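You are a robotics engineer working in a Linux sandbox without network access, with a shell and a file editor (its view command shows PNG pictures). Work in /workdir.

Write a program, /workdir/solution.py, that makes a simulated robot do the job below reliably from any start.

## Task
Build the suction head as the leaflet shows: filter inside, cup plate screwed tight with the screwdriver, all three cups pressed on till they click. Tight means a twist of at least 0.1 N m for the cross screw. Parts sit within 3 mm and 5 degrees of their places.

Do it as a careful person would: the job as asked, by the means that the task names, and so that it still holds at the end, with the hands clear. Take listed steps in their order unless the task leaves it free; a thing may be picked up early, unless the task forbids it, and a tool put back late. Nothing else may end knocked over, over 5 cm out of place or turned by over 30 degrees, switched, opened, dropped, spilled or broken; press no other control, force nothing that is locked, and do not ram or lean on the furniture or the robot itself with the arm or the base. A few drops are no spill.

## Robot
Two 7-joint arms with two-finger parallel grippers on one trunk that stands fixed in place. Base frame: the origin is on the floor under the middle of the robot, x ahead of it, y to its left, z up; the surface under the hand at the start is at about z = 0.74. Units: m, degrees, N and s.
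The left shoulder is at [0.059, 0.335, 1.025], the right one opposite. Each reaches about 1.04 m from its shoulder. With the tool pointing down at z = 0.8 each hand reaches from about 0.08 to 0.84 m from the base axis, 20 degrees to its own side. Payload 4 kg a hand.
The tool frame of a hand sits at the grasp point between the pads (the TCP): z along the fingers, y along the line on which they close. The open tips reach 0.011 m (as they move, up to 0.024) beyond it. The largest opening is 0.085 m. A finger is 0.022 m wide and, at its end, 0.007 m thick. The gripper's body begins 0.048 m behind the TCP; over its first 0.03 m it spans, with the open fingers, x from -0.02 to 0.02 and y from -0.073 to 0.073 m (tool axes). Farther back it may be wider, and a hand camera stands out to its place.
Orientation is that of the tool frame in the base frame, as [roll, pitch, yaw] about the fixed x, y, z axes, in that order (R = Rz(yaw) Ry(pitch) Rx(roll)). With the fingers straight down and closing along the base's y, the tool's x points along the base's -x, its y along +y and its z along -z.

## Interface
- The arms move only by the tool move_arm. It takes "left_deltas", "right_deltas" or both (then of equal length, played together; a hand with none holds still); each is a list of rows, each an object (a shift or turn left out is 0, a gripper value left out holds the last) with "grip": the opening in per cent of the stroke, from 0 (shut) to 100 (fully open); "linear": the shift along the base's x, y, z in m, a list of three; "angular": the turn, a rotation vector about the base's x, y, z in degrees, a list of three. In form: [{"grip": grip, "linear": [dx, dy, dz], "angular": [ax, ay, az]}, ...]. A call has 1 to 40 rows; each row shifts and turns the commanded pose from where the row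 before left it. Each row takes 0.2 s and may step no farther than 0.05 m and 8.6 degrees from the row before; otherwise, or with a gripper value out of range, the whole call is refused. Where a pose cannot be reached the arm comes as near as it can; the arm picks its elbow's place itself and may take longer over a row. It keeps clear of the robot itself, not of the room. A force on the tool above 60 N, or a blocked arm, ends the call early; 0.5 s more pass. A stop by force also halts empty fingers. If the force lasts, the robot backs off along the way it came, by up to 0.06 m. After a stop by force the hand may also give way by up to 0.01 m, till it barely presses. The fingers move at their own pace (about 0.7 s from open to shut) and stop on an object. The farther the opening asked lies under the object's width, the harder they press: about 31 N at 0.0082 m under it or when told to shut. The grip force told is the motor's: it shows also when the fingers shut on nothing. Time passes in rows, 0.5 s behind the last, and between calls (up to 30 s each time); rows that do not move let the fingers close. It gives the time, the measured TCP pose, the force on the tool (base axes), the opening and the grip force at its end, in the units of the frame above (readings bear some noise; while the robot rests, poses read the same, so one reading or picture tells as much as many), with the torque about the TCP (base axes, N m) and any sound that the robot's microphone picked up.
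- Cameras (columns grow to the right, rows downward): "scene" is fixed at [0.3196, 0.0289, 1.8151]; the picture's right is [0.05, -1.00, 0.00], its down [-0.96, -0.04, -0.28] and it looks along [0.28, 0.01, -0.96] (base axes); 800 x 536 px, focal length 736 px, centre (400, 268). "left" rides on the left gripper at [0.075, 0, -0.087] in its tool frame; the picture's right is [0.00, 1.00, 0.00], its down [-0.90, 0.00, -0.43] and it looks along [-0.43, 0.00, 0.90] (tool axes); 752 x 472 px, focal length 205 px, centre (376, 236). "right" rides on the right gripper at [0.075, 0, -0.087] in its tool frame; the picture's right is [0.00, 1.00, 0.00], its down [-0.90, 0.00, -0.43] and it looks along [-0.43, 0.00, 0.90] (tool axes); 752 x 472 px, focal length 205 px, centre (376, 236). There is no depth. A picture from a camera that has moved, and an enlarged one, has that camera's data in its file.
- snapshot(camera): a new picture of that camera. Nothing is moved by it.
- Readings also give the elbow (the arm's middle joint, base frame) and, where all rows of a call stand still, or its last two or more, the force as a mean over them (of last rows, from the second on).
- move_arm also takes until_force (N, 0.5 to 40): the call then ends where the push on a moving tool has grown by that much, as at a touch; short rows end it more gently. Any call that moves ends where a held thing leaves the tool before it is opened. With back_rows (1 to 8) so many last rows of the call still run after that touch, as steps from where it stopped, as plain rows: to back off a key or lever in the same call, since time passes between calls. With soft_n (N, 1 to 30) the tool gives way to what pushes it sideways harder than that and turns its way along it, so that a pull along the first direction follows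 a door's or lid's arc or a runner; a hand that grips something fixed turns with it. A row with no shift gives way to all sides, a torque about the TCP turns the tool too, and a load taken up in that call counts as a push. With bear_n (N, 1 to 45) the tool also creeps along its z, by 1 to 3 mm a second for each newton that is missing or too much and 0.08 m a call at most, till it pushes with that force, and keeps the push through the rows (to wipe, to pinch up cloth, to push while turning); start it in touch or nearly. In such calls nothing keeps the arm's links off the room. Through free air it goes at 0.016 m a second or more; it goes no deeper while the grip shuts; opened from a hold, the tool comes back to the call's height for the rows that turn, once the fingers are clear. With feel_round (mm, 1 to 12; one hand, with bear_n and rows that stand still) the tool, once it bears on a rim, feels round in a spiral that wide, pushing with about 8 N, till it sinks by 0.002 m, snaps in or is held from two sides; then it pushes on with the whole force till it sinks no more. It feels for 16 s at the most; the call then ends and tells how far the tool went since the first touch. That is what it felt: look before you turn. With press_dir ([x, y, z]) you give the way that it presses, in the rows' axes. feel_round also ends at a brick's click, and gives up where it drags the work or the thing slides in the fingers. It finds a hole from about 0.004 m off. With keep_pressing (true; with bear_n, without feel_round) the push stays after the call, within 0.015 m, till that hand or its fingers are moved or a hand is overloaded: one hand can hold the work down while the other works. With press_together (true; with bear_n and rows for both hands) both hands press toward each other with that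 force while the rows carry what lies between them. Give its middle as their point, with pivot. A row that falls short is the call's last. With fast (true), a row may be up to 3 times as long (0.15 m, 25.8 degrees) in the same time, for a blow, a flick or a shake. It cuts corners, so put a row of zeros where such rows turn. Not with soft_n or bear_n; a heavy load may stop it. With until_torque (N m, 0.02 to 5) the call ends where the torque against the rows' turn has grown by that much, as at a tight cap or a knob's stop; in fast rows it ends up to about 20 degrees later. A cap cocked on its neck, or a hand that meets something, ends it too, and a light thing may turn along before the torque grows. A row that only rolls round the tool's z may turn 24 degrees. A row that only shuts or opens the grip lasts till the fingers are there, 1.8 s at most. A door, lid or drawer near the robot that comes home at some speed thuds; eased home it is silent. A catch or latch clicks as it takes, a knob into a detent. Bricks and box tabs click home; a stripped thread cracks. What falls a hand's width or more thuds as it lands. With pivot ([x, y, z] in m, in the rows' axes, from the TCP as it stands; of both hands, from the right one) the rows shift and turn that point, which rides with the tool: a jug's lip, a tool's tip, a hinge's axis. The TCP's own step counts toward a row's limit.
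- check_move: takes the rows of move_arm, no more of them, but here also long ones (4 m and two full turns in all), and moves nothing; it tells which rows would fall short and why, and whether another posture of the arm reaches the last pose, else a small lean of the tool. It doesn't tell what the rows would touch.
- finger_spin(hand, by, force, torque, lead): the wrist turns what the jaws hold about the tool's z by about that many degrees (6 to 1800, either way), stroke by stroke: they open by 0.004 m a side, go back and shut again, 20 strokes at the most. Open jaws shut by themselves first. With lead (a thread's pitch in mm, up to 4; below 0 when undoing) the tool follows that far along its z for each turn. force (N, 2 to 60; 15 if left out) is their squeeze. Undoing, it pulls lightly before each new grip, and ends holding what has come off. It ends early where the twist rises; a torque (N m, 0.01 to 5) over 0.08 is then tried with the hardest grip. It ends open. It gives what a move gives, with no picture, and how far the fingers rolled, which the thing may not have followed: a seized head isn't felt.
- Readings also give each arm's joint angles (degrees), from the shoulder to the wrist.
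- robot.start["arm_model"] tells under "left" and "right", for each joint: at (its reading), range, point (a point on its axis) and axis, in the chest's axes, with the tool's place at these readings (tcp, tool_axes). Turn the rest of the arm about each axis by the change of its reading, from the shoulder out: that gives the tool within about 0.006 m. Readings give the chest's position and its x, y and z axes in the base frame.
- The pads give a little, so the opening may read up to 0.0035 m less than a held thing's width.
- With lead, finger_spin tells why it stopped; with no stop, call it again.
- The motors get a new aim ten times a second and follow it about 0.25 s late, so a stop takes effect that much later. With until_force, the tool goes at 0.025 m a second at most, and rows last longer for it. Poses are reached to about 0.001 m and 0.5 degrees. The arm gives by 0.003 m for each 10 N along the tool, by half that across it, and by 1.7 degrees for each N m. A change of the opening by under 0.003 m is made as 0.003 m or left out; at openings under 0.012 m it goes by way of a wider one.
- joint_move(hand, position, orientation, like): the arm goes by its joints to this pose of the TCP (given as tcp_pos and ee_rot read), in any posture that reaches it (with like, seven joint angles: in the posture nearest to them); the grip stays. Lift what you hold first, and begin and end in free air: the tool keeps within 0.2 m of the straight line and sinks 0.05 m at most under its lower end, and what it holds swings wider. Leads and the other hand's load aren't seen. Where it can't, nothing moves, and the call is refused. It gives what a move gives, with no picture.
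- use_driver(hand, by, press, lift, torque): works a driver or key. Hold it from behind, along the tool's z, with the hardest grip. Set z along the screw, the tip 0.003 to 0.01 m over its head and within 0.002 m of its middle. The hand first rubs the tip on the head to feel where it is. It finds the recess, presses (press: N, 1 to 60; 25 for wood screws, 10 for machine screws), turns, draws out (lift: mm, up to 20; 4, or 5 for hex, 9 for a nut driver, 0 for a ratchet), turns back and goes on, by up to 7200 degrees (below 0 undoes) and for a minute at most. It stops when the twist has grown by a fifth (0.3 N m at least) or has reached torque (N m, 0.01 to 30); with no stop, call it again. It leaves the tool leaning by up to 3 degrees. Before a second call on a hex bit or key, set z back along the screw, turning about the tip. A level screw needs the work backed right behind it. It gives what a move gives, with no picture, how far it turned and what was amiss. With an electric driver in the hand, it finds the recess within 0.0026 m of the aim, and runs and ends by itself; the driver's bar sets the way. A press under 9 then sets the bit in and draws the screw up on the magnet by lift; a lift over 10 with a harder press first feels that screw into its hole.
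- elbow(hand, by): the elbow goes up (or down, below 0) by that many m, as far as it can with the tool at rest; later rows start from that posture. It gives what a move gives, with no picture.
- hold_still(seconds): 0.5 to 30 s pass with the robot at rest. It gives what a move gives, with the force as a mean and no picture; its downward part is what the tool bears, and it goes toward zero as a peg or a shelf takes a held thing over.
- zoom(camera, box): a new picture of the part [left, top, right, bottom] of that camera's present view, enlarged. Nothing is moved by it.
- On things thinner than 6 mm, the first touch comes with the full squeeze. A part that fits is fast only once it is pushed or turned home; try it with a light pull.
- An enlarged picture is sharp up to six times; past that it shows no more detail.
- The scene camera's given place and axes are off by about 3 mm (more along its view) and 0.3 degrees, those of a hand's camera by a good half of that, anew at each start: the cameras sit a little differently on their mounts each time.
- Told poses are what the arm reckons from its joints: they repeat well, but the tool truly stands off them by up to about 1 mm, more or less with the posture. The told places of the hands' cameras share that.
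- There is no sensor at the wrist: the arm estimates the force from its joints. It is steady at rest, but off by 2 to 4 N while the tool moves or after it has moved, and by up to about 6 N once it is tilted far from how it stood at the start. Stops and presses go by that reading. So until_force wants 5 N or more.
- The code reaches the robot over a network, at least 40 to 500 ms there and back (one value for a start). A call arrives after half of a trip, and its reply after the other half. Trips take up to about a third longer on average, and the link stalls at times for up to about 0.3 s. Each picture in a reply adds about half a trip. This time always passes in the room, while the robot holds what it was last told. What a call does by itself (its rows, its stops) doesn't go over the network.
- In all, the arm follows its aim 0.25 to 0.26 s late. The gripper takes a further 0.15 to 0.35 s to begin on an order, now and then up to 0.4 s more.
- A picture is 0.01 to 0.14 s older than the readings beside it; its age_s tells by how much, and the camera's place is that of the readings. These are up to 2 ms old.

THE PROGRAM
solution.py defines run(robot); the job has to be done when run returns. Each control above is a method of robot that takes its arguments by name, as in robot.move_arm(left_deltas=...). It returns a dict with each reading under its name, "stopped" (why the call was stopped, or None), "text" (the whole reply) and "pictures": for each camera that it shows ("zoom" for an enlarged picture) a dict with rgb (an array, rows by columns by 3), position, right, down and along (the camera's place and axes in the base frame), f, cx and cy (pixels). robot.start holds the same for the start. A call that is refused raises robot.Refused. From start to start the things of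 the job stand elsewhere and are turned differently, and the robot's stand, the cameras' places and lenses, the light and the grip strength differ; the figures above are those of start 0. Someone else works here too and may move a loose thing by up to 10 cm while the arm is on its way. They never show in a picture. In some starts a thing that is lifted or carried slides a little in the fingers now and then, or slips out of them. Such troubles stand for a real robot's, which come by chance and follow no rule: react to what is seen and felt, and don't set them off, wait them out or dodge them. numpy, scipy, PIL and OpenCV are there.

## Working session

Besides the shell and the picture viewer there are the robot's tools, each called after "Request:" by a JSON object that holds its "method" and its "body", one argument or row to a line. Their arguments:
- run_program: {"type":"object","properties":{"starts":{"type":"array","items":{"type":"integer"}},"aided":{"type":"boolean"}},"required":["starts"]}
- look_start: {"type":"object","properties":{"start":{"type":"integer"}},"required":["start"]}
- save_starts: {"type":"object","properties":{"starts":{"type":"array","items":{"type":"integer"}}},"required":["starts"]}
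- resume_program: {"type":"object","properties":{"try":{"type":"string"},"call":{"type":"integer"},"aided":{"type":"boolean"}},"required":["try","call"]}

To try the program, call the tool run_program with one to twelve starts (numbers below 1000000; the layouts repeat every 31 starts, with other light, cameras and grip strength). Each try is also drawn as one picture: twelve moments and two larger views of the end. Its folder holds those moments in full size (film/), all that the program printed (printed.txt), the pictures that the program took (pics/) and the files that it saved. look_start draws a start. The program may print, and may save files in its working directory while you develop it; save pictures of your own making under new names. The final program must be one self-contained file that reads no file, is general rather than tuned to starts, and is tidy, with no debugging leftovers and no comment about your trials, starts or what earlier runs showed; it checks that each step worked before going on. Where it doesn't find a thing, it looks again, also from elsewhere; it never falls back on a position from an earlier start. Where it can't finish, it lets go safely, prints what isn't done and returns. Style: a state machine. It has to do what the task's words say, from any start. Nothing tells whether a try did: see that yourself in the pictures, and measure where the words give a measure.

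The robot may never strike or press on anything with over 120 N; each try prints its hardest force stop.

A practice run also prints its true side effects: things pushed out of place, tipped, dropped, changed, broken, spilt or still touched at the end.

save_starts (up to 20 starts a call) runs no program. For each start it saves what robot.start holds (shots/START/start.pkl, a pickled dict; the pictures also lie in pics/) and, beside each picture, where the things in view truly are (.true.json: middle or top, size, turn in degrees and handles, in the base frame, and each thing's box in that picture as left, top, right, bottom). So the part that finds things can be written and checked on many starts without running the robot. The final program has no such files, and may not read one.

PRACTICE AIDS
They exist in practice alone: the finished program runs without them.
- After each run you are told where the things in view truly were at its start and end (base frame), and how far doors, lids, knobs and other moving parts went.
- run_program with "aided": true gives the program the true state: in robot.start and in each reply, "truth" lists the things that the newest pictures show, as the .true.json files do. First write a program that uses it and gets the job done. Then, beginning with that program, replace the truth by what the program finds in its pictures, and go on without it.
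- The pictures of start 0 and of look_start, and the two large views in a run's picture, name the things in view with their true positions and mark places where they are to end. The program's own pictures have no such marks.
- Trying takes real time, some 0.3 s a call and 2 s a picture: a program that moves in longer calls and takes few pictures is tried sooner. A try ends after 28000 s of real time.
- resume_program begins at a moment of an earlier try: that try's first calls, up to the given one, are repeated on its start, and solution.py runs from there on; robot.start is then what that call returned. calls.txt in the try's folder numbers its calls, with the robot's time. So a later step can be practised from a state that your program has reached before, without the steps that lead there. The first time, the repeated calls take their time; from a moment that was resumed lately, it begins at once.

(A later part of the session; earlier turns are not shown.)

```bash
cd /workdir; cat src/10_geometry.py src/40_bench.py
```

```text
"""Builds the suction head: filter, cup plate, two screws and three cups.

The job is a state machine (class Job). Each state finds what it needs in new
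pictures, acts, checks the outcome and names the next state. Poses are 4 x 4
matrices in the base frame; lengths are in m, angles in degrees.
"""
import functools
import itertools
from collections import Counter
from contextlib import suppress
from dataclasses import dataclass, field, replace

import cv2
import numpy as np
from scipy.spatial.transform import Rotation

X, Y, Z = np.eye(3)
TABLE = 0.74


class Setback(Exception):
    """A step did not work; its state may be tried again."""


# --------------------------------------------------------------------- geometry

def unit(v):
    v = np.asarray(v, float)
    return v / np.linalg.norm(v, axis=-1, keepdims=True)


def turn(axis, degrees):
    return rotation(unit(axis) * degrees)


def rotation(vector):
    return cv2.Rodrigues(np.radians(vector))[0]


def rotation_vector(R):
    return Rotation.from_matrix(R).as_rotvec(degrees=True)


def heading(degrees):
    return turn(Z, degrees) @ X


def bearing(v):
    return float(np.degrees(np.arctan2(v[1], v[0])))


def wrap(degrees):
    return (degrees + 180.0) % 360.0 - 180.0


def angle(a, b):
    return float(np.degrees(np.arccos(np.clip(unit(a) @ unit(b), -1, 1))))


def swing(a, b):
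    """The least rotation that takes direction a to direction b."""
    axis = np.cross(a, b)
    return turn(axis, angle(a, b)) if np.linalg.norm(axis) > 1e-9 else np.eye(3)


def axes(z, x):
    """The rotation with this z axis and its x axis nearest to x."""
    z = unit(z)
    y = unit(np.cross(z, x))
    return np.column_stack([np.cross(y, z), y, z])


def pose(position=(0, 0, 0), R=np.eye(3)):
    T = np.eye(4)
    T[:3, :3], T[:3, 3] = R, position
    return T


def origin(T):
    return T[:3, 3]


def inverse(T):
    return pose(-T[:3, :3].T @ origin(T), T[:3, :3].T)


def apply(T, points):
    return np.asarray(points, float) @ T[:3, :3].T + origin(T)


def shifted(T, by):
    return pose(by) @ T


def raised(T, by):
    return shifted(T, by * Z)


def backed(T, by):
    """The tool pose T drawn back along its fingers."""
    return T @ pose(-by * Z)


def apart(a, b):
    """The level distance between two points."""
    return float(np.hypot(*(np.asarray(a)[:2] - np.asarray(b)[:2])))


def difference(A, B):
    """The distance and the angle between two poses."""
    cosine = (np.sum(A[:3, :3] * B[:3, :3]) - 1) / 2
    return float(np.linalg.norm(origin(A) - origin(B))), float(np.degrees(np.arccos(np.clip(cosine, -1, 1))))


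def near(A, B, distance, degrees):
    return all(np.less(difference(A, B), (distance, degrees)))


def tool_axes(yaw, lean=(0, 0, 0)):
    """Fingers down, turned by yaw about the vertical, then leaned by a rotation vector."""
    return rotation(lean) @ turn(Z, yaw) @ np.diag([-1.0, 1, -1])


def yaw_and_lean(R):
    lean = swing(-Z, R[:, 2])
    return bearing(-lean.T @ R[:, 0]), rotation_vector(lean)


def ring(radius, z, centre=(0, 0), n=32, phase=0.0):
    a = np.radians(phase + np.arange(n) * 360 / n)
    return np.column_stack([centre[0] + radius * np.cos(a), centre[1] + radius * np.sin(a), np.full(n, z)])


def lathe(*profile, centre=(0, 0)):
    """A turned body as convex solids, from (z, radius) pairs."""
    rings = [ring(r, z, centre) for z, r in profile]
    return [np.vstack(pair) for pair in zip(rings, rings[1:])]


def box(xs, ys, zs):
    return np.array(list(itertools.product(xs, ys, zs)), float)


def moved(T, solids):
    return [apply(T, s) for s in solids]


def probing(pitch, rings):
    """Level offsets from the middle outward, on a grid of triangles."""
    grid = [pitch * (i * X + j * heading(60)) for i, j in itertools.product(range(-rings, rings + 1), repeat=2)]
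    return sorted((p for p in grid if np.linalg.norm(p) < pitch * (rings + 0.01)), key=np.linalg.norm)



# -------------------------------------------------------------------- the bench

class Relief:
    """Maps of what stands on the table, and of the roofs under which a hand may creep."""
    CORNER, CELL, SHAPE = np.array([0.05, -0.7]), 0.001, (1100, 1500)
    MARGINS, SKY = (0.001, 0.003, 0.006, 0.012), 2.0

    def __init__(self, standing, roofs):
        ground = [(solid, solid[:, 2].max() - TABLE) for solid in standing]
        self.layers = {"ground": ground, "top": ground + [(solid, solid[:, 2].max() - TABLE) for solid in roofs],
                       "roof": [(solid, self.SKY - solid[:, 2].min()) for solid in roofs]}
        self.maps = {}

    def cells(self, points):
        return ((points[..., :2] - self.CORNER) / self.CELL).round().astype(np.int32)

    def most(self, layer, points, margin):
        """The greatest value of a layer within the margin round each point."""
        if (layer, margin) not in self.maps:
            image = np.zeros(self.SHAPE, np.float32)
            for solid, value in sorted(self.layers[layer], key=lambda entry: entry[1]):
                cv2.fillConvexPoly(image, cv2.convexHull(self.cells(solid)[:, ::-1].copy()), float(max(0, value)))
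            self.maps[layer, margin] = cv2.dilate(image, disc(margin / self.CELL))
        cells = np.clip(self.cells(points), 0, np.array(self.SHAPE) - 1)
        return self.maps[layer, margin][cells[..., 0], cells[..., 1]]

    def height(self, points, margin):
        return TABLE + self.most("top", points, margin)

    def free(self, points, margin, creeping):
        """Which of the points keep this margin from all that stands on the table."""
        z = points[..., 2] + 1e-4
        free = z >= self.height(points, margin)
        if creeping:
            ground, roof = TABLE + self.most("ground", points, margin), self.SKY - self.most("roof", points, margin)
            free |= (z >= ground) & (z < roof - margin)
        return free

    def roofed(self, points, margin):
        """Those of the points that lie lower than the housing's top and within the margin of a roof."""
        low = points[points[:, 2] < TABLE + HOUSING_TOP - margin]
        return low[self.most("roof", low, margin) > 0]

    def lift(self, points, clearance):
        """How far the points have to rise to clear all that stands near them."""
        return float((self.height(points, self.MARGINS[-1]) + clearance - points[:, 2]).max())

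    def share(self, thing, eye):
        """The share of a thing that can be seen from the eye."""
        points = np.vstack(thing.solids)[::5]
        rays = points + np.arange(0.006, 0.15, 0.002)[:, None, None] * unit(eye - points)
        return float(np.mean(self.free(rays, self.MARGINS[0], True).all(axis=0)))

    def room(self, points, creeping=False):
        """The widest of the margins that all the points keep."""
        kept = itertools.takewhile(lambda margin: self.free(points, margin, creeping).all(), self.MARGINS)
        return max(kept, default=0.0)


def best_place(view, tint, marks, gaps, z, xs, ys, yaws):
    """The level pose at which the marks show this tint and the gaps do not, and how well."""
    image, best = np.clip(view.tint(tint), 0, 0.8), (pose(), -1.0)
    grid = np.stack([*np.meshgrid(xs, ys), np.full((len(ys), len(xs)), z)], axis=-1)

    def mean_at(points):
        pixels = [view.project(grid + p).astype(np.float32) for p in points]
        return np.mean([cv2.remap(image, uv[..., 0], uv[..., 1], cv2.INTER_LINEAR) for uv in pixels], axis=0)

    for yaw in yaws:
        match = mean_at(marks @ turn(Z, yaw).T) - mean_at(gaps @ turn(Z, yaw).T)
        if match.max() > best[1]:
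            best = pose(grid[np.unravel_index(match.argmax(), match.shape)], turn(Z, yaw)), float(match.max())
    return best


def likely_poses(views, tint, marks, around, reach, doubt, face_up):
    """Of many random poses near a point, those at which the marks show this tint most in all the pictures."""
    R = Rotation.random(int(8e7 * reach ** 2), 0).as_matrix()
    R = R[R[:, 2, 2] > 0] if face_up else R
    places = around + np.random.default_rng(0).uniform(-reach, reach, (len(R), 3))
    points, votes = marks @ R.transpose(0, 2, 1) + places[:, None], 0
    for view in views:
        image, scale = np.clip(view.tint(tint), 0, 1), view.scale(around)
        image = smooth(image, 0.6 * doubt * scale) - smooth(image, 2.5 * doubt * scale)
        pixels = np.clip(view.project(points), 0, view.size - 1).astype(int)
        votes = votes + image[pixels[..., 1], pixels[..., 0]].mean(axis=1)
    return [pose(places[i], R[i]) for i in np.argsort(-votes)[:200]]


def onto_roughness(screw, view, reach):
    """The screw, slid level to where it covers the most roughness; that amount is its quality."""
    scale, inside = view.scale(screw.middle), view.cover(screw.solids).astype(np.uint8)
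    if not inside.any():
        return Thing(SCREW, screw.pose, 0.0)
    (u, v, width, height), r = cv2.boundingRect(inside), int(reach * scale)
    image = np.pad(view.shade("rough"), r)[v:v + height + 2 * r, u:u + width + 2 * r] - np.float32(0.45)
    sums = cv2.matchTemplate(image, np.float32(inside[v:v + height, u:u + width]), cv2.TM_CCORR)
    _, most, _, pixel = cv2.minMaxLoc(sums)
    there = view.at_height(view.project(screw.middle) + pixel - r, screw.middle[2])
    return Thing(SCREW, shifted(screw.pose, there - screw.middle), most / (6e-5 * scale ** 2))


def contrast(screw, view, bare):
    """How much rougher a screw's pixels are than those round them; it counts less in front of known things."""
    image, scale, inside = view.shade("rough"), view.scale(screw.middle), view.cover(screw.solids)
    if not inside.any():
        return 0.0
    around = grown(inside, 0.006 * scale) & ~grown(inside, 0.0015 * scale)
    return float(image[inside].mean() - image[around].mean()) * min(1.0, 0.5 + bare[inside].mean())


def ranked(things, before):
    """Fitted things, the best first; in doubt a thing lies or stands as it was seen before."""
    return sorted(things, key=lambda t: -t.quality - (0.08 if before and abs(before.axis[2] - t.axis[2]) < 0.5 else 0))


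def find_housing(view):
    """The pose of the housing's top, known by its red seal and its holes."""
    T, match = best_place(view, "red", ring(0.0222, 0, n=16), np.vstack([ring(r, 0, n=8) for r in (0.015, 0.029)]),
                          TABLE + HOUSING_TOP, np.arange(0.35, 0.8, 0.0015), np.arange(-0.35, 0.45, 0.0015), [0])
    if match < 0.15:
        raise Setback("the housing is not to be seen")
    return fit([view], [("red", SEAL), ("dark", TAPPED_HOLES)], T, (0.002, 0.002, 0), (0, 0, 2), rounds=5)[0]


def find_leaflet(view):
    T, match = best_place(view, "blue", LEAFLET_PRINT, LEAFLET_PRINT + 0.025 * Y, TABLE,
                          np.arange(0.7, 1.1, 0.004), np.arange(-0.4, 0.55, 0.004), np.arange(-24, 25, 3))
    if match < 0.3:
        raise Setback("the leaflet is not to be seen")
    return T


class Bench:
    """What is known of the work place: the fixtures, the head so far, and the loose things."""
    LEAST_QUALITY = {AIR_FILTER: 0.45, CUP_PLATE: 0.45, SCREW: 0.37, SUCTION_CUP: 0.45, DRIVER: 0.35}

    def __init__(self, housing, leaflet):
        self.housing, self.leaflet = housing, leaflet
        self.mounted, self.loose, self.misses = [], [], []

    def all(self, kind):
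        return [thing for thing in self.loose if thing.kind is kind]

    def built_in(self, kind):
        return [thing for thing in self.mounted if thing.kind is kind]

    def unseen(self, kind):
        return kind.count - len(self.built_in(kind)) - len(self.all(kind))

    def forget(self, thing):
        self.loose = [other for other in self.loose if other is not thing]

    def note(self, thing):
        """Lists a thing that fits its picture, in place of one at its spot or else of the one seen longest ago."""
        if thing.quality < self.LEAST_QUALITY[thing.kind]:
            return False
        for other in self.all(thing.kind):
            if apart(other.middle, thing.middle) < 0.6 * thing.kind.radius:
                self.forget(other)
        self.loose.append(thing)
        if self.unseen(thing.kind) < 0:
            self.forget(self.all(thing.kind)[0])
        return True

    def seats(self, kind):
        """The poses in which the parts of a kind belong; the screws as they stand before they are driven."""
        places = {AIR_FILTER: [-FILTER_DEPTH * Z], CUP_PLATE: [0 * Z],
                  SCREW: SCREW_HOLES, SUCTION_CUP: NIPPLES + CUP_SEAT * Z}
        return [self.housing @ pose(place) for place in places[kind]]

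    def free_seats(self, kind):
        return [seat for seat in self.seats(kind)
                if all(apart(origin(seat), thing.middle) > 0.02 for thing in self.built_in(kind))]

    def fixtures(self):
        return moved(self.housing, BASE_PLATE + BOLTS + POST + RACK + PEGS) + moved(self.leaflet, LEAFLET)

    def head(self):
        return moved(self.housing, HOUSING + INLET) + [s for thing in self.mounted for s in thing.solids]

    def relief(self, without=None, more_roofs=()):
        loose = [s for thing in self.loose if thing is not without for s in thing.solids]
        return Relief(self.fixtures() + loose, [*self.head(), *more_roofs])

    def tops(self, kind):
        """The solids on which a thing may rest: the low ones, and those of the head."""
        if not self.built_in(CUP_PLATE):
            head = HOUSING
        else:
            head = TRIANGLE + BOSS + [ring(0.002, LOOSE_CUP, c) for c in NIPPLES if kind is SUCTION_CUP]
        return moved(self.housing, BASE_PLATE + RACK), moved(self.housing, head)

    def floors(self, kind, point):
        """The levels on which a thing may rest at this place."""
        def inside(solid):
            return cv2.pointPolygonTest(cv2.convexHull(solid[:, :2].astype(np.float32)), point[:2].tolist(), True)

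        low, high = self.tops(kind)
        leeway = 0.002 if kind is SCREW else 0.006
        levels = {round(solid[:, 2].max(), 4) for solid in low + high if inside(solid) > -leeway}
        return levels if any(inside(solid) > leeway for solid in low) else levels | {TABLE}

    def footings(self, kind, view, point):
        """Where a thing may rest that seems to be at this point over the table."""
        height, pixel = point[2] - TABLE, view.project(point)
        levels = {round(solid[:, 2].max(), 4) for tops in self.tops(kind) for solid in tops} | {TABLE}
        feet = {level: view.at_height(pixel, level + height) - height * Z for level in sorted(levels)}
        return [foot for level, foot in feet.items() if level in self.floors(kind, foot)]

    def on_table(self, point):
        return np.all(np.abs(point - origin(self.housing))[:2] < TABLE_HALF)

    def bare(self, view):
        """The pixels that show the table, the low fixtures or the head's level tops, away from all else."""
        low, high = self.tops(SCREW)
        details = RACK_HOLES + (PLATE_HOLES + PIN_HOLE if self.built_in(CUP_PLATE) else TAPPED_HOLES + SEAL + PIN)
        solids = self.fixtures() + self.head() + moved(raised(self.housing, 1e-4), details) \
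            + [s for thing in self.loose if thing.kind is not SCREW for s in thing.solids]
        bare = np.ones(view.size[::-1], bool)
        for solid in sorted(solids, key=lambda s: s[:, 2].max()):
            bare[view.cover([solid])] = any(np.array_equal(solid, top) for top in low)
            if any(np.array_equal(solid, top) for top in high):
                bare[view.cover([solid[solid[:, 2] > solid[:, 2].max() - 1e-4]])] = True
        return ~grown(~bare | view.cover(view.hidden), 0.0025 * view.table_scale)

    def recognise(self, kind, view, guesses, doubt, before=None):
        """The resting thing that fits the picture best. A guess is a footing and a hint of the direction."""
        if kind is SCREW:
            return self.recognise_screw([view], [foot for foot, _ in guesses], before)
        poses = [before.pose] if before else []
        for foot, hint in guesses:
            if kind in (AIR_FILTER, SUCTION_CUP):
                poses += [kind.standing(foot)] + [kind.lying(foot, a) for a in range(0, 360, 45)]
            if kind is SUCTION_CUP:
                poses.append(kind.upended(foot))
            if kind is CUP_PLATE:
                poses += [kind.standing(foot, hint + a) for a in (0, 120, 240)]
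            if kind is DRIVER:
                poses.append(kind.lying(foot, hint))
        twist = 3 if kind in (CUP_PLATE, DRIVER) else 15
        rough = ranked([self.refit(Thing(kind, T), view, doubt, twist, 3, 64) for T in poses], before)
        best = ranked([self.refit(thing, view, doubt / 2, twist / 3) for thing in rough[:3]], before)[0]
        return best if view.share(np.vstack(best.solids)) > 0.6 else Thing(kind, best.pose, 0.0)

    def recognise_screw(self, views, feet, before=None):
        """The screw near one of the footings that fits the pictures best; from several sides it may be seen to lean."""
        def joined(screws):
            places = np.array([origin(screw.pose) for screw in screws])
            agreement = 0.04 * (len(screws) - 1) - 15 * np.linalg.norm(places.std(axis=0))
            quality = np.mean([screw.quality for screw in screws]) + agreement
            return Thing(SCREW, pose(places.mean(axis=0), screws[0].pose[:3, :3]), quality)

        def rated(screw, view, bare):
            screw = self.refit(onto_roughness(screw, view, 0.002), view, 0.001, 7, 3, 100)
            leans = screw.lies and abs(angle(screw.axis, -Z) - 90 - SCREW.slope) > 1
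            floats = all(abs(screw.floor - floor) > 0.002 for floor in self.floors(SCREW, screw.middle))
            shown = min(view.share(np.vstack(screw.solids)), head.share(screw, view.position), 0.5)
            quality = shown * (screw.quality + contrast(screw, view, bare))
            return Thing(SCREW, screw.pose, quality - (0.02 if leans else 0.08 * floats))

        head, poses = Relief([], self.head()), [before.pose] if before else []
        for foot in feet:
            poses += [SCREW.standing(foot), SCREW.upended(foot)] + [SCREW.lying(foot, a) for a in range(0, 360, 20)]
            if len(views) > 1:
                poses += [SCREW.leaning(foot, a, slope) for a in range(0, 360, 20) for slope in (-50, -25, 45)]
        rough = [joined([onto_roughness(Thing(SCREW, T), view, 0.009) for view in views]) for T in poses]
        likely, grounds = ranked(rough, before)[:6 * len(views)], [(view, self.bare(view)) for view in views]
        return ranked([joined([rated(screw, *ground) for ground in grounds]) for screw in likely], before)[0]

    def recognise_leaning(self, level, views):
        """The thing, tilted any way, that fits pictures from several sides best; level is how it seemed to rest."""
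        kind, to_middle = level.kind, pose(level.kind.length / 2 * Z)
        if kind is SCREW:
            floors = set().union(*(self.floors(kind, level.middle + offset) for offset in probing(0.007, 1)))
            return self.recognise_screw(views, [np.append(level.middle[:2], floor) for floor in floors])
        looks = [(name, moved(inverse(to_middle), solids)) for name, solids in kind.looks]
        name, solids = ("green", moved(inverse(to_middle), GREEN_ENDS)) if kind is DRIVER else looks[0]
        marks, doubt = np.array([solid.mean(axis=0) for solid in solids]), min(kind.radius / 4, 0.007)
        face_up = kind in (CUP_PLATE, AIR_FILTER)
        starts = likely_poses(views, name, marks, level.middle, min(kind.radius, 0.07), doubt, face_up)
        leeway = np.array([[doubt] * 3, [min(15, np.degrees(doubt / kind.radius) * 1.5)] * 3])
        rough = sorted((fit(views, looks, T, *leeway, rounds=2, tries=64) for T in starts), key=lambda r: -r[1])
        T, quality = max((fit(views, looks, T, *leeway / 2, rounds=5) for T, _ in rough[:8]), key=lambda r: r[1])
        return self.settled(Thing(kind, T @ inverse(to_middle), quality))

    def settled(self, thing):
        """Heights are hard to measure: a thing that was fitted as nearly resting level does so."""
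        kind, ends = thing.kind, np.outer([0, thing.kind.length], Z)
        degrees, distance = (14, 0.007) if kind is DRIVER else (3, 0.004)
        for floor in self.floors(kind, thing.middle):
            foot, yaw = np.append(thing.middle[:2], floor), bearing(thing.pose[:3, 0])
            for T in (kind.lying(foot, bearing(thing.axis)), kind.standing(foot, yaw), kind.upended(foot)):
                if angle(T[:3, 2], thing.axis) < degrees and np.abs(apply(T - thing.pose, ends)).max() < distance:
                    return Thing(kind, T, thing.quality)
        return thing

    def refit(self, thing, view, doubt, twist, rounds=4, tries=160):
        """Fits a thing that rests on a level surface anew."""
        kind, looks = thing.kind, thing.kind.looks
        if kind is not CUP_PLATE and not thing.lies:
            return Thing(kind, *fit([view], looks, thing.pose, (doubt, doubt, 0), rounds=rounds, tries=tries))
        to_middle = pose(kind.length / 2 * Z)
        looks = [(name, moved(inverse(to_middle), solids)) for name, solids in looks]
        frame = axes(Z, X if thing.upright else thing.axis)
        T, quality = fit([view], looks, thing.pose @ to_middle, (doubt, doubt, 0),
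                         (0, twist / 2 if kind is SUCTION_CUP else 0, twist), frame, rounds=rounds, tries=tries)
        return Thing(kind, T @ inverse(to_middle), quality)

    def coloured_spots(self, view, passed_over):
        """What may be a filter, plate, cup or screwdriver in a picture: its kind and guesses of its place."""
        known = [s for thing in self.built_in(SUCTION_CUP) + passed_over for s in thing.solids]
        free = ~grown(view.cover(known + view.hidden + moved(self.leaflet, LEAFLET)), 3)

        def spots(mask, height, least, most):
            return [p for p in view.spots(mask & free, TABLE + height, least, most) if self.on_table(p)][:6]

        rack = grown(view.cover(moved(self.housing, RACK + PEGS)), 5)
        warm = view.tint("orange") > np.where(rack, 0.72, 0.3)
        brass = spots((view.tint("brass") > 0.35) & ~rack, 0.015, 0.004, 0.013)
        green = spots(view.tint("green") > 0.4, 0.017, 0.005, 0.02)
        found = [(SUCTION_CUP, [(p, None)]) for p in spots(view.tint("blue") > 0.5, 0.028, 0.009, 0.03)]
        found += [(AIR_FILTER, [(p, None)]) for p in spots(warm, 0.025, 0.011, 0.026)]
        found.append((CUP_PLATE, [((a + b) / 2 + 0.029 * np.cross(Z, unit(b - a)), bearing(b - a) - 90)
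                                  for a, b in itertools.permutations(brass, 2) if 0.07 < apart(a, b) < 0.12]))
        found.append((DRIVER, [(a - 0.012 * unit(b - a), bearing(b - a))
                               for a, b in itertools.permutations(green, 2) if abs(apart(a, b) - 0.079) < 0.012]))
        found = [(kind, [(foot, hint) for point, hint in guesses for foot in self.footings(kind, view, point)])
                 for kind, guesses in found if len(self.built_in(kind)) < kind.count]
        return [(kind, guesses) for kind, guesses in found if guesses]

    def small_marks(self, view):
        """For each rough spot in an enlarged picture, the strongest first: the footings of a screw there."""
        marks = smooth(view.shade("rough") ** 20 * self.bare(view), 0.003 * view.table_scale)
        peaks = np.argwhere((marks == cv2.dilate(marks, disc(0.006 * view.table_scale))) & (marks > 0.03))
        points = [view.at_height((u, v), TABLE + 0.004) for v, u in sorted(peaks, key=lambda p: -marks[p[0], p[1]])]
        return [feet for point in points if self.on_table(point) and (feet := self.footings(SCREW, view, point))]
```

```bash
cd /workdir; cat src/60_hands.py
```

```text
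# ----------------------------------------------------------- finding and handling

STROKE_TURN = 270

# From the housing's top: where the left hand looks from (x, y, z, yaw), and the spots that are searched for screws.
LOOKOUTS = ((0.0, 0.12, 0.02, 270), (-0.09, 0.09, 0.02, 30), (0.0, 0.1, 0.14, 170), (-0.15, 0.2, 0.14, 30))
TILES = sorted(box((-0.33, -0.11, 0.11, 0.3), (-0.45, -0.2, 0.08, 0.36), [-HOUSING_TOP]), key=np.linalg.norm)


class Worker:
    """The skills that the job's steps are made of: to find, take, carry, set in and put down."""

    def __init__(self, robot):
        readings = dict(robot.start)
        self.left, self.right = self.arms = [Arm(robot, name, readings) for name in ("left", "right")]
        self.scene = Camera(robot, "scene")
        self.bench, self.upset, self.tried, self.homes = None, False, [], {}

    def other(self, arm):
        return self.right if arm is self.left else self.left

    # Getting about

    def travel(self, arm, goal, alone=True):
        """Takes a hand to a pose by the lowest way that clears the bench."""
        if near(arm.pose, goal, 0.003, 2):
            return
        if alone:
            self.park(self.other(arm))
        if arm.parked and arm.parking:
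            arm.go(*arm.retreat[arm.parking - 1::-1])
        relief, points = self.bench.relief(), arm.points()
        aside = pose([0.45, 0.15 * arm.side, 0.9], tool_axes(120 * arm.side))
        routes = [[], [aside]] if arm.load else [[], arm.retreat[:1], [aside]]
        for by_way_of, least in itertools.product(routes, (0.03, 0.07, 0.12, 0.18)):
            way = flight(arm, [*by_way_of, goal], relief, least)
            cruise = arm.path(way, 0.012, 4)[len(arm.path(way[:1], 0.012, 4)) - 1:]
            clear = all(relief.room(apply(raised(T, -0.012), points)) == 0.012 for T in cruise)
            if clear and arm.can_follow(way + [goal]):
                return arm.go(*way, goal, step=0.015 if arm.load else 0.045)
        raise Setback(f"the {arm.name} hand has no clear way")

    def hover(self, arm, point, yaw):
        self.travel(arm, lookout(arm, point, yaw, self.bench.relief()))

    def lift_off(self, arm, height):
        """Lifts a hand; if it or its load is under the head's overhang, it is drawn out first."""
        relief = self.bench.relief()
        for steps in range(10):
            roofed = relief.roofed(apply(arm.pose, arm.points()), 0.006)
            if not len(roofed):
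                break
            outward = unit((roofed.mean(axis=0) - origin(self.bench.housing)) * [1, 1, 0])
            arm.go(shifted(arm.pose, 0.012 * outward) if steps else backed(arm.pose, 0.02), step=0.006)
        arm.lift(height, step=0.008)

    def park(self, *arms):
        for arm in arms or self.arms:
            if not arm.parked:
                self.travel(arm, arm.retreat[0], alone=False)
            if not arm.parked:
                arm.go(*arm.retreat[:arm.parking + 1])

    # Finding

    def overview(self, point=None, radius=None):
        return self.scene.look(point, radius, hidden=self.left.solids + self.right.solids)

    def scan(self, look, passed_over):
        """Notes the loose things that one camera shows; look(point, radius) takes its pictures.

        After a setback a thing may have fallen any way, so what is newly seen is inspected.
        """
        bench, whole, new = self.bench, look(), []
        for kind, guesses in bench.coloured_spots(whole, passed_over):
            known = [t for t in bench.all(kind) if any(apart(t.middle, foot) < 0.008 for foot, _ in guesses)]
            if known:
                bench.note(known[0])
            elif not passed_over or bench.unseen(kind):
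                middle = np.mean([foot for foot, _ in guesses], axis=0) + 0.02 * Z
                thing = bench.recognise(kind, look(middle, kind.radius + 0.03), guesses, 0.007)
                if all(apart(thing.middle, other.middle) > 0.008 for other in bench.all(kind)):
                    new.append(thing)
                bench.note(thing)
        examined = [screw.middle for screw in bench.all(SCREW)] + bench.misses
        for tile in apply(bench.housing, TILES):
            if bench.unseen(SCREW) and angle(tile - whole.position, -Z) < 55:
                for feet in bench.small_marks(look(tile, 0.16))[:4]:
                    if bench.unseen(SCREW) and all(apart(foot, p) > 0.012 for foot in feet for p in examined):
                        screw = bench.recognise(SCREW, look(feet[0], 0.03), [(foot, None) for foot in feet], 0.003)
                        if all(apart(screw.middle, p) > 0.007 for p in examined):
                            new.append(screw)
                            bench.note(screw)
                        examined.append(screw.middle)
        for thing in sorted(new, key=lambda thing: -thing.quality):
            likely = thing.quality > (0.3 if thing.kind is SCREW else 0.0)
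            if self.upset and likely and (thing in bench.loose or bench.unseen(thing.kind)):
                self.inspect(thing)

    def sees(self, arm, thing):
        return self.bench.relief(thing).share(thing, origin(arm.pose @ arm.camera.place)) > 0.9

    def vantages(self, arm, thing):
        """Tool poses over a thing, or else beside it, turned step by step, from which the hand's camera sees it."""
        over, relief, others = thing.middle + 0.08 * Z, self.bench.relief(), self.bench.relief(thing)
        yaws = arm.posture(pose(over, tool_axes(0)))[3] + np.arange(-120, 121, 20)
        for beside in (0, 0.05, 0.09):
            poses = [lookout(arm, over - beside * heading(yaw), yaw, relief) for yaw in yaws]
            good = [T for T in poses if others.share(thing, origin(T @ arm.camera.place)) > 0.9]
            if len(good) > 3:
                break
        return good or poses

    def inspect(self, thing):
        """Looks at a thing from three sides, and notes it as it truly sits."""
        arm = min(self.arms, key=lambda arm: apart(arm.shoulder, thing.middle))
        arm.grip(STROKE)
        poses, views = self.vantages(arm, thing), []
        for i in sorted({0, len(poses) // 2, len(poses) - 1}):
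            with suppress(Setback):
                self.travel(arm, poses[i])
                views.append(arm.look(thing.middle, 1.4 * thing.kind.radius + 0.018))
        leaning = self.bench.recognise_leaning(thing, views) if len(views) > 1 else thing
        if leaning.quality > Bench.LEAST_QUALITY[thing.kind]:
            self.bench.forget(thing)
            self.bench.note(leaning)

    def survey(self):
        """Finds the loose things with the scene camera and, while some are missing, with the hands' cameras."""
        self.park()
        self.scan(self.overview, [])
        for (x, y, z, yaw), arm in itertools.product(LOOKOUTS, self.arms):
            if any(self.bench.unseen(kind) for kind in KINDS):
                self.hover(arm, origin(self.bench.housing) + [x, y * arm.side, z], yaw * arm.side)
                self.scan(arm.look, list(self.bench.loose))
        self.upset = False

    def find(self, kind):
        self.survey()
        if not self.bench.all(kind):
            self.bench.misses = []
            raise Setback(f"no {kind.name} is to be seen")
        return self.bench.all(kind)

    def look_again(self, arm, thing):
        """A close look at a thing under the hand, from another side if it is hidden; returns it as it now lies."""
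        kind = thing.kind
        if not self.sees(arm, thing):
            self.travel(arm, min(self.vantages(arm, thing), key=lambda T: difference(arm.pose, T)[1]))
        hint = bearing(thing.pose[:3, 0] if kind is CUP_PLATE else thing.axis)
        floors = [floor for floor in self.bench.floors(kind, thing.middle) if abs(floor - thing.floor) < 0.02]
        guesses = [(np.append(thing.middle[:2], floor), hint) for floor in floors or [thing.floor]]
        self.bench.forget(thing)
        seen = self.bench.recognise(kind, arm.look(thing.middle, kind.radius + 0.012), guesses, 0.004, thing)
        if apart(seen.middle, thing.middle) < 0.005 and angle(seen.axis, thing.axis) < 25:
            seen.quality = max(seen.quality, (2 * seen.quality + thing.quality) / 3)
        if not self.bench.note(seen):
            self.bench.misses.append(thing.middle)
            raise Setback(f"the {kind.name} is not where it was")
        return seen

    def confirm(self, kind, seats):
        """Looks which of these seats hold their part, and records those; returns whether the kind is complete."""
        if seats:
            self.hover(self.left, apply(self.bench.housing, 0.08 * Z if kind is SCREW else [-0.05, 0, 0.13]), 180)
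        self.bench.mounted = [thing for thing in self.bench.mounted if thing.kind is not kind]
        for seat in seats:
            view = self.left.look(apply(seat, kind.length / 2 * Z), kind.radius + 0.025)
            seen, quality = fit([view], SEATED_LOOKS[kind], seat, (0.002, 0.002, 0), rounds=5)
            if quality > Bench.LEAST_QUALITY[kind] and apart(origin(seen), origin(seat)) < 0.003:
                self.bench.mounted.append(Thing(kind, seat))
        return not self.bench.free_seats(kind)

    # Taking

    def plan(self, thing, goals, arms, for_good=True, limit=np.inf, more=()):
        """The best grasp that brings a thing to one of the goals: for good, or just to another place."""
        relief = self.bench.relief(thing, more)
        return best_grasp(arms, thing, grasps_on(thing, for_good), goals, relief, self.tried, limit)

    def take(self, thing, plan):
        """Takes a thing by the grasp that plan(thing) gives; returns the arm, or None if there is no grasp."""
        for looks in range(4):
            grasp = plan(thing)
            if not grasp:
                return None
            arm = grasp.arm
            if looks and hovers(arm, grasp):
                break
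            try:
                if abs(arm.opening - grasp.opening) > 0.002:
                    arm.grip(grasp.opening)
                self.travel(arm, arm.within_reach(grasp.before(HOVER)))
            except Setback:
                self.tried.append(grasp.pose)
                raise
            if looks == 0 or looks < 3 and self.sees(arm, thing):
                thing = self.look_again(arm, thing)
        self.tried.append(grasp.pose)
        self.close_on(thing, grasp)
        self.homes.setdefault(thing.kind, thing.pose)
        self.lift_off(arm, 0.02)
        return arm

    def close_on(self, thing, grasp):
        arm, kind = grasp.arm, thing.kind
        if abs(arm.opening - grasp.opening) > 0.002:
            arm.grip(grasp.opening)
        arm.go_exactly(grasp.before(HOVER - 0.005))
        self.bench.forget(thing)
        arm.move(grasp.pose, step=0.004, until_force=10)
        if origin(arm.pose)[2] > origin(grasp.pose)[2] + 0.004:
            raise Setback(f"the fingers met something on their way to the {kind.name}")
        rise = 0.0
        if kind is SCREW and thing.lies:
            arm.lower(0.004, 5, 0.001)
            rise = origin(arm.pose)[2] + 0.001 - origin(grasp.pose)[2]
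            arm.lift(0.001)
        arm.go_exactly(raised(grasp.pose, rise))
        hold = hold_of(raised(arm.pose, -rise), thing)
        arm.grip(0)
        least, most = (0.003, 0.021) if kind is SCREW else (0.45 * grasp.span, grasp.span + 0.003)
        if not least < arm.opening < most:
            arm.grip(grasp.opening)
            raise Setback(f"the fingers did not close on the {kind.name}")
        arm.load = Thing(kind, shifted(hold, -apply(hold, kind.grip_at * Z)[1] * Y))

    def check_load(self, arm):
        """Measures how the load sits in the fingers; returns the picture."""
        kind = arm.load.kind
        view = arm.look(arm.held.along(0.3 * kind.length), kind.radius + 0.02)
        pivot = pose(arm.load.along(kind.grip_at))
        squeeze = np.diag([1, min(1, arm.opening / kind.width) if kind is SUCTION_CUP else 1, 1, 1])
        looks = [(name, moved(squeeze @ inverse(pivot) @ arm.load.pose, solids))
                 for name, solids in HELD_LOOKS.get(kind, kind.looks)]
        shift = np.array((0.0015, 0.0007, 0.0002) if kind is SCREW else (0.002, 0.0007, 0.0015))
        twist = np.array((1, 3, 2.5))
        T, quality = max((fit([view], looks, arm.pose @ pivot, k * shift, k * twist, arm.pose[:3, :3], rounds=5)
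                          for k in (0.5, 1, 1.5)), key=lambda result: result[1])
        arm.load = Thing(kind, inverse(arm.pose) @ T @ inverse(pivot) @ arm.load.pose, quality)
        if quality < 0.33:
            raise Setback(f"the {kind.name} sits askew in the fingers")
        return view

    # Giving up the load

    def choose_goal(self, arm, goals):
        opening = max(arm.opening, arm.load.kind.width) + 0.006
        _, goal = best_goal(arm, arm.load.pose, opening, goals, self.bench.relief())
        if goal is None:
            raise Setback(f"the {arm.load.kind.name} cannot be brought to its place as it is held")
        return goal

    def bring(self, arm, goal, height, marks=None):
        """Carries the load to this height over the goal; returns the goal as the marks round it show it there."""
        self.travel(arm, raised(goal @ inverse(arm.load.pose), height))
        view = self.check_load(arm)
        if not marks:
            return goal
        sight = unit(origin(goal) - view.position)
        seen, quality = fit([view], marks, goal, (0.002 * sight[2] ** 2, 0.002, 0), frame=axes(Z, sight),
                            hidden=arm.held.solids, rounds=5)
        return seen if quality > 0.35 else goal

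    def set_in(self, arm, goal, depth, slack, offsets):
        """Lowers the load into a seat of this depth till it is within the slack of the goal, trying each offset.

        A load that stops more than halfway in may only be rubbing, so it is pushed once more, more firmly.
        """
        def gap():
            return origin(arm.held.pose)[2] - origin(goal)[2]

        for offset in offsets:
            arm.go_exactly(raised(shifted(goal, offset) @ inverse(arm.load.pose), depth + 0.003))
            arm.lower(depth + 0.006)
            if slack <= gap() < depth / 2:
                arm.lower(gap() + 0.004, 13, 0.001)
            if gap() < slack:
                return
            arm.lift(depth + 0.003 - gap(), step=0.004)
        raise Setback(f"the {arm.load.kind.name} does not go in")

    def release(self, arm, play=0.008):
        """Opens the fingers a little and lifts them off."""
        arm.let_go(max(arm.opening, arm.load.kind.width) + play)
        arm.lift(HOVER, step=0.01)

    def put_down(self, arm, goals):
        goal = self.choose_goal(arm, goals)
        self.travel(arm, raised(goal @ inverse(arm.load.pose), 0.02))
        arm.lower(0.033)
        self.release(arm)
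        self.bench.misses = []

    def at_home(self, thing):
        """Whether this is the screwdriver, lying where it was found."""
        if thing.kind is not DRIVER:
            return False
        home = Thing(DRIVER, self.homes.get(DRIVER, thing.pose))
        return apart(thing.middle, home.middle) < 0.03 and angle(thing.axis, home.axis) < 12

    def resting_places(self, kind, side):
        """Goals at which to leave a thing; for the screwdriver, where it was found or on bare table just beside."""
        if kind is not DRIVER:
            return spare_places(kind, self.bench.relief(), side)
        home, relief = raised(self.homes[DRIVER], 0.003), self.bench.relief(*self.bench.all(DRIVER))
        line = apply(home, np.linspace(0 * Z, DRIVER.length * Z, 30))
        return [(shifted(home, offset), 300 * np.linalg.norm(offset)) for offset in probing(0.007, 3)
                if not offset.any() or relief.height(line + offset, 0.012).max() < TABLE + 0.001]

    def rake(self, screw):
        """Drags a screw out of a tight place with the shut fingertips; returns whether there was a way to."""
        stroke = best_rake(self.arms, screw, self.bench.relief(screw), self.tried)
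        if stroke:
            arm, over, shift = stroke
            self.tried.append(over)
            arm.let_go(0)
            self.travel(arm, backed(over, 0.075))
            arm.go_exactly(backed(over, 0.06))
            self.bench.forget(screw)
            self.upset = True
            arm.move(over, step=0.004, until_force=10)
            arm.lower(0.018, 5, 0.001)
            drag = arm.rows(arm.path([shifted(arm.pose, shift)], step=0.003))
            arm.play([{}] * 10 + drag, bear_n=7, press_dir=[0, 0, -1])
            self.lift_off(arm, 0.02)
        return bool(stroke)

    def move_aside(self, thing, side):
        """Moves a thing to a place where it can be taken well; returns whether it could."""
        places = self.resting_places(thing.kind, side)
        if thing.kind is SCREW and thing.floor < TABLE + 0.02:
            limit = 12 if abs(angle(thing.axis, -Z) - 90 - SCREW.slope) < 5 or not thing.lies else 0
            if not self.plan(thing, places, self.arms, False, limit) and self.rake(thing):
                return True
        arm = self.take(thing, lambda seen: self.plan(seen, places, self.arms, for_good=False))
        if arm:
            self.put_down(arm, places)
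        return bool(arm)

    def fetch(self, kind, goals, arms=None):
        """Takes a thing so that it can go to one of the goals, moving awkward ones or their neighbours first."""
        arms = arms or self.arms
        side = min(arms, key=lambda arm: apart(arm.shoulder, origin(goals[0][0]))).side
        for limit in (9, 14, 19, np.inf):
            things = self.find(kind)
            plans = [(grasp.cost, i) for i, thing in enumerate(things)
                     if (grasp := self.plan(thing, goals, arms, limit=limit))]
            if plans:
                arm = self.take(things[min(plans)[1]], lambda seen: self.plan(seen, goals, arms, limit=limit + 3))
                if arm:
                    return arm
                continue
            neighbours = [t for t in self.bench.loose if t.kind is not kind
                          and any(apart(t.middle, thing.middle) < t.kind.radius + 0.06 for thing in things)]
            any(self.move_aside(thing, side) for thing in things + neighbours if not self.at_home(thing))
        for thing in self.bench.all(kind):
            self.bench.forget(thing)
            self.bench.misses.append(thing.middle)
        raise Setback(f"there is no way to take the {kind.name}")

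    def hand_over(self, giver, hold, width):
        """The other hand takes the screwdriver, to hold it in this way where it is so wide."""
        taker = self.other(giver)
        taker.grip(width + 0.025)
        self.travel(taker, backed(giver.held.pose @ inverse(hold), 0.08), alone=False)
        view = taker.look(giver.held.middle, 0.1)
        to_middle = pose(0.11 * Z)
        looks = [(name, moved(inverse(to_middle), solids)) for name, solids in HELD_LOOKS[DRIVER]]
        starts = [giver.pose @ pose([x, 0, z]) @ giver.load.pose @ to_middle for x, z, _ in probing(0.006, 2)]
        seen, quality = best_fit(starts, lambda T: fit([view], looks, T, (0.0015, 0.0015, 0.001), (1.3, 1.3, 0),
                                                       T[:3, :3], giver.solids[:6], rounds=5), 0.42)
        if quality < 0.3:
            raise Setback("the screwdriver does not show where it should be held")
        grasp = seen @ inverse(to_middle) @ inverse(hold)
        taker.go_exactly(backed(grasp, 0.06))
        taker.move(grasp, step=0.004, until_force=8)
        if not near(taker.pose, grasp, 0.004, 3):
            taker.go(backed(taker.pose, 0.08))
            raise Setback("the fingers met the screwdriver too early")
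        taker.grip(0)
        if not 0.75 * width < taker.opening < 1.3 * width:
            taker.grip(width + 0.025)
            taker.go(backed(taker.pose, 0.08))
            raise Setback("the fingers did not close on the screwdriver")
        taker.load = Thing(DRIVER, hold)
        giver.let_go(giver.opening + 0.025)
        giver.go(backed(giver.pose, 0.09), step=0.02)

    # Cups

    def push_home(self, arm, seat):
        """Presses on a loose cup with the shut fingers."""
        arm.let_go(0)
        rim = apply(raised(seat, LOOSE_CUP - CUP_SEAT), SUCTION_CUP.length * Z)
        touches = [backed(pose(rim, tool_axes(yaw) @ turn(Y, pitch)), fingertip(0))
                   for pitch in (0, -10, 10, -20, 20) for yaw in range(0, 360, 15)]
        touch = min(touches, key=lambda T: arm.strain(T) + angle(T[:3, 2], -Z) / 5 + difference(arm.pose, T)[1] / 90)
        self.travel(arm, raised(touch, 0.005))
        arm.lower(0.025)
        arm.press(origin(touch)[2] - 0.02)
        arm.lift(HOVER)

    def straighten(self, arm, seat, grasp):
        """Sets a cup upright, as it has some play on its nipple; returns whether it stands straight."""
        for _ in range(5):
            arm.grip(SUCTION_CUP.width + 0.013)
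            self.travel(arm, raised(grasp, HOVER))
            view = arm.look(apply(seat, 0.02 * Z), 0.04)
            seen, quality = fit([view], SUCTION_CUP.looks, seat, (0.0003, 0.0003, 0.0005), (4, 4, 0), rounds=5)
            if quality < 0.35 or angle(seen[:3, 2], Z) < 2.3:
                return quality >= 0.35
            lean = SUCTION_CUP.grip_at * seen[:3, 2] * [1, 1, 0]
            arm.go_exactly(shifted(grasp, lean + 0.025 * Z))
            arm.lower(0.025, 10, 0.004)
            arm.grip(0)
            arm.go(shifted(arm.pose, -lean - 0.0015 * unit(lean)), step=0.002)
        arm.grip(SUCTION_CUP.width + 0.013)
        return False

    # Driving

    def driver_axes(self, arm, head):
        """How to hold the screwdriver at a stroke's start: upright, or leaning as far as the arm's length asks."""
        boss = apply(self.bench.housing, (BOSS_TOP + 0.015) * Z)
        toward = np.cross(Z, unit((arm.shoulder - head) * [1, 1, 0]))
        yaw = arm.posture(pose(head + 0.16 * Z, tool_axes(0)))[3] + STROKE_TURN / 2 + 5
        R = tool_axes(yaw) @ arm.load.pose[:3, :3]
        for lean in range(12):
            leaning = swing(R[:, 2], turn(toward, lean) @ Z) @ R
            poses = [pose(boss, leaning)] + [pose(head, leaning @ turn(Z, -a)) for a in range(0, STROKE_TURN + 1, 45)]
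            if all(arm.posture(T @ inverse(arm.load.pose))[0] < 0.725 for T in poses):
                break
        return leaning

    def find_bit(self, arm, R):
        """Measures where the bit is: by a touch on the plate's boss, and in a picture with the boss behind it."""
        boss = apply(self.bench.housing, BOSS_TOP * Z)
        self.travel(arm, pose(boss + 0.012 * Z, R) @ inverse(arm.load.pose))
        for _ in range(3):
            if not arm.lower(0.025, 5, 0.001):
                raise Setback("the bit does not touch the plate")
            excess = origin(arm.held.pose)[2] - boss[2]
            arm.load = Thing(DRIVER, arm.load.pose @ pose(-excess * Z))
            if abs(excess) < 0.0006:
                break
        arm.lift(0.01)
        view = arm.look(origin(arm.held.pose), 0.03)
        starts = [arm.pose @ pose(slide * X) @ arm.load.pose @ pose(R=turn(Z, spin))
                  for slide in (0, -0.004, 0.004, -0.008, 0.008, -0.012, 0.012) for spin in (0, 45)]
        seen, quality = best_fit(starts, lambda T: fit([view], [("dark", WINGS)], T, (0.002, 0.0015, 0), (0, 0, 20),
                                                       arm.pose[:3, :3], moved(T, BLADE)), 0.65)
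        if quality < 0.4:
            raise Setback("the bit does not show where it should be")
        tip = apply(inverse(arm.pose), origin(seen))
        arm.load = Thing(DRIVER, pose(tip, swing(arm.load.axis, arm.load.along(0.165) - tip) @ arm.load.pose[:3, :3]))

    def set_bit(self, arm, head, R):
        """Lowers the bit into the recess of the screw head at this point."""
        arm.go(*[pose(head + height * Z, R) @ inverse(arm.load.pose) for height in (0.022, 0.005)], step=0.012)
        arm.rest()
        miss = (head - origin(arm.held.pose)) * [1, 1, 0]
        if np.linalg.norm(miss) > 0.0005:
            arm.go(shifted(arm.pose, miss - 0.001 * Z))
        arm.lower(0.016, 5, 0.001)

    def find_head(self, arm, seat):
        """The top of the screw that stands in this seat, as the driving hand sees it, or None."""
        top = apply(seat, SCREW.length * Z)
        self.find_bit(arm, self.driver_axes(arm, top))
        self.travel(arm, pose(top + 0.035 * Z, self.driver_axes(arm, top)) @ inverse(arm.load.pose))
        seen, quality = fit([arm.look(top, 0.03)], SEATED_LOOKS[SCREW], seat, (0.002, 0.002, 0),
                            hidden=arm.held.solids, rounds=5)
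        return apply(seen, SCREW.length * Z) if quality > 0.48 else None

    def drive(self, arm, head):
        """Drives the screw whose head stood at this point, stroke by stroke, till it is down and the twist rises."""
        def left_to_go():
            return origin(arm.held.pose)[2] - (head[2] - RECESS - SCREW_TRAVEL)

        least = SCREW_TRAVEL
        for _ in range(14):
            self.find_bit(arm, self.driver_axes(arm, head))
            R = self.driver_axes(arm, head)
            self.set_bit(arm, head, R)
            risen = arm.twist(head, R[:, 2], STROKE_TURN, 8.2 if min(least, left_to_go()) > 0.0016 else 3.0)
            least = min(least, left_to_go())
            tight = risen and left_to_go() < 0.0012 and arm.twist(head, R[:, 2], 24, 2.0)
            arm.lift(0.03, step=0.006)
            if tight:
                return
        raise Setback("the screw does not get tight")
```

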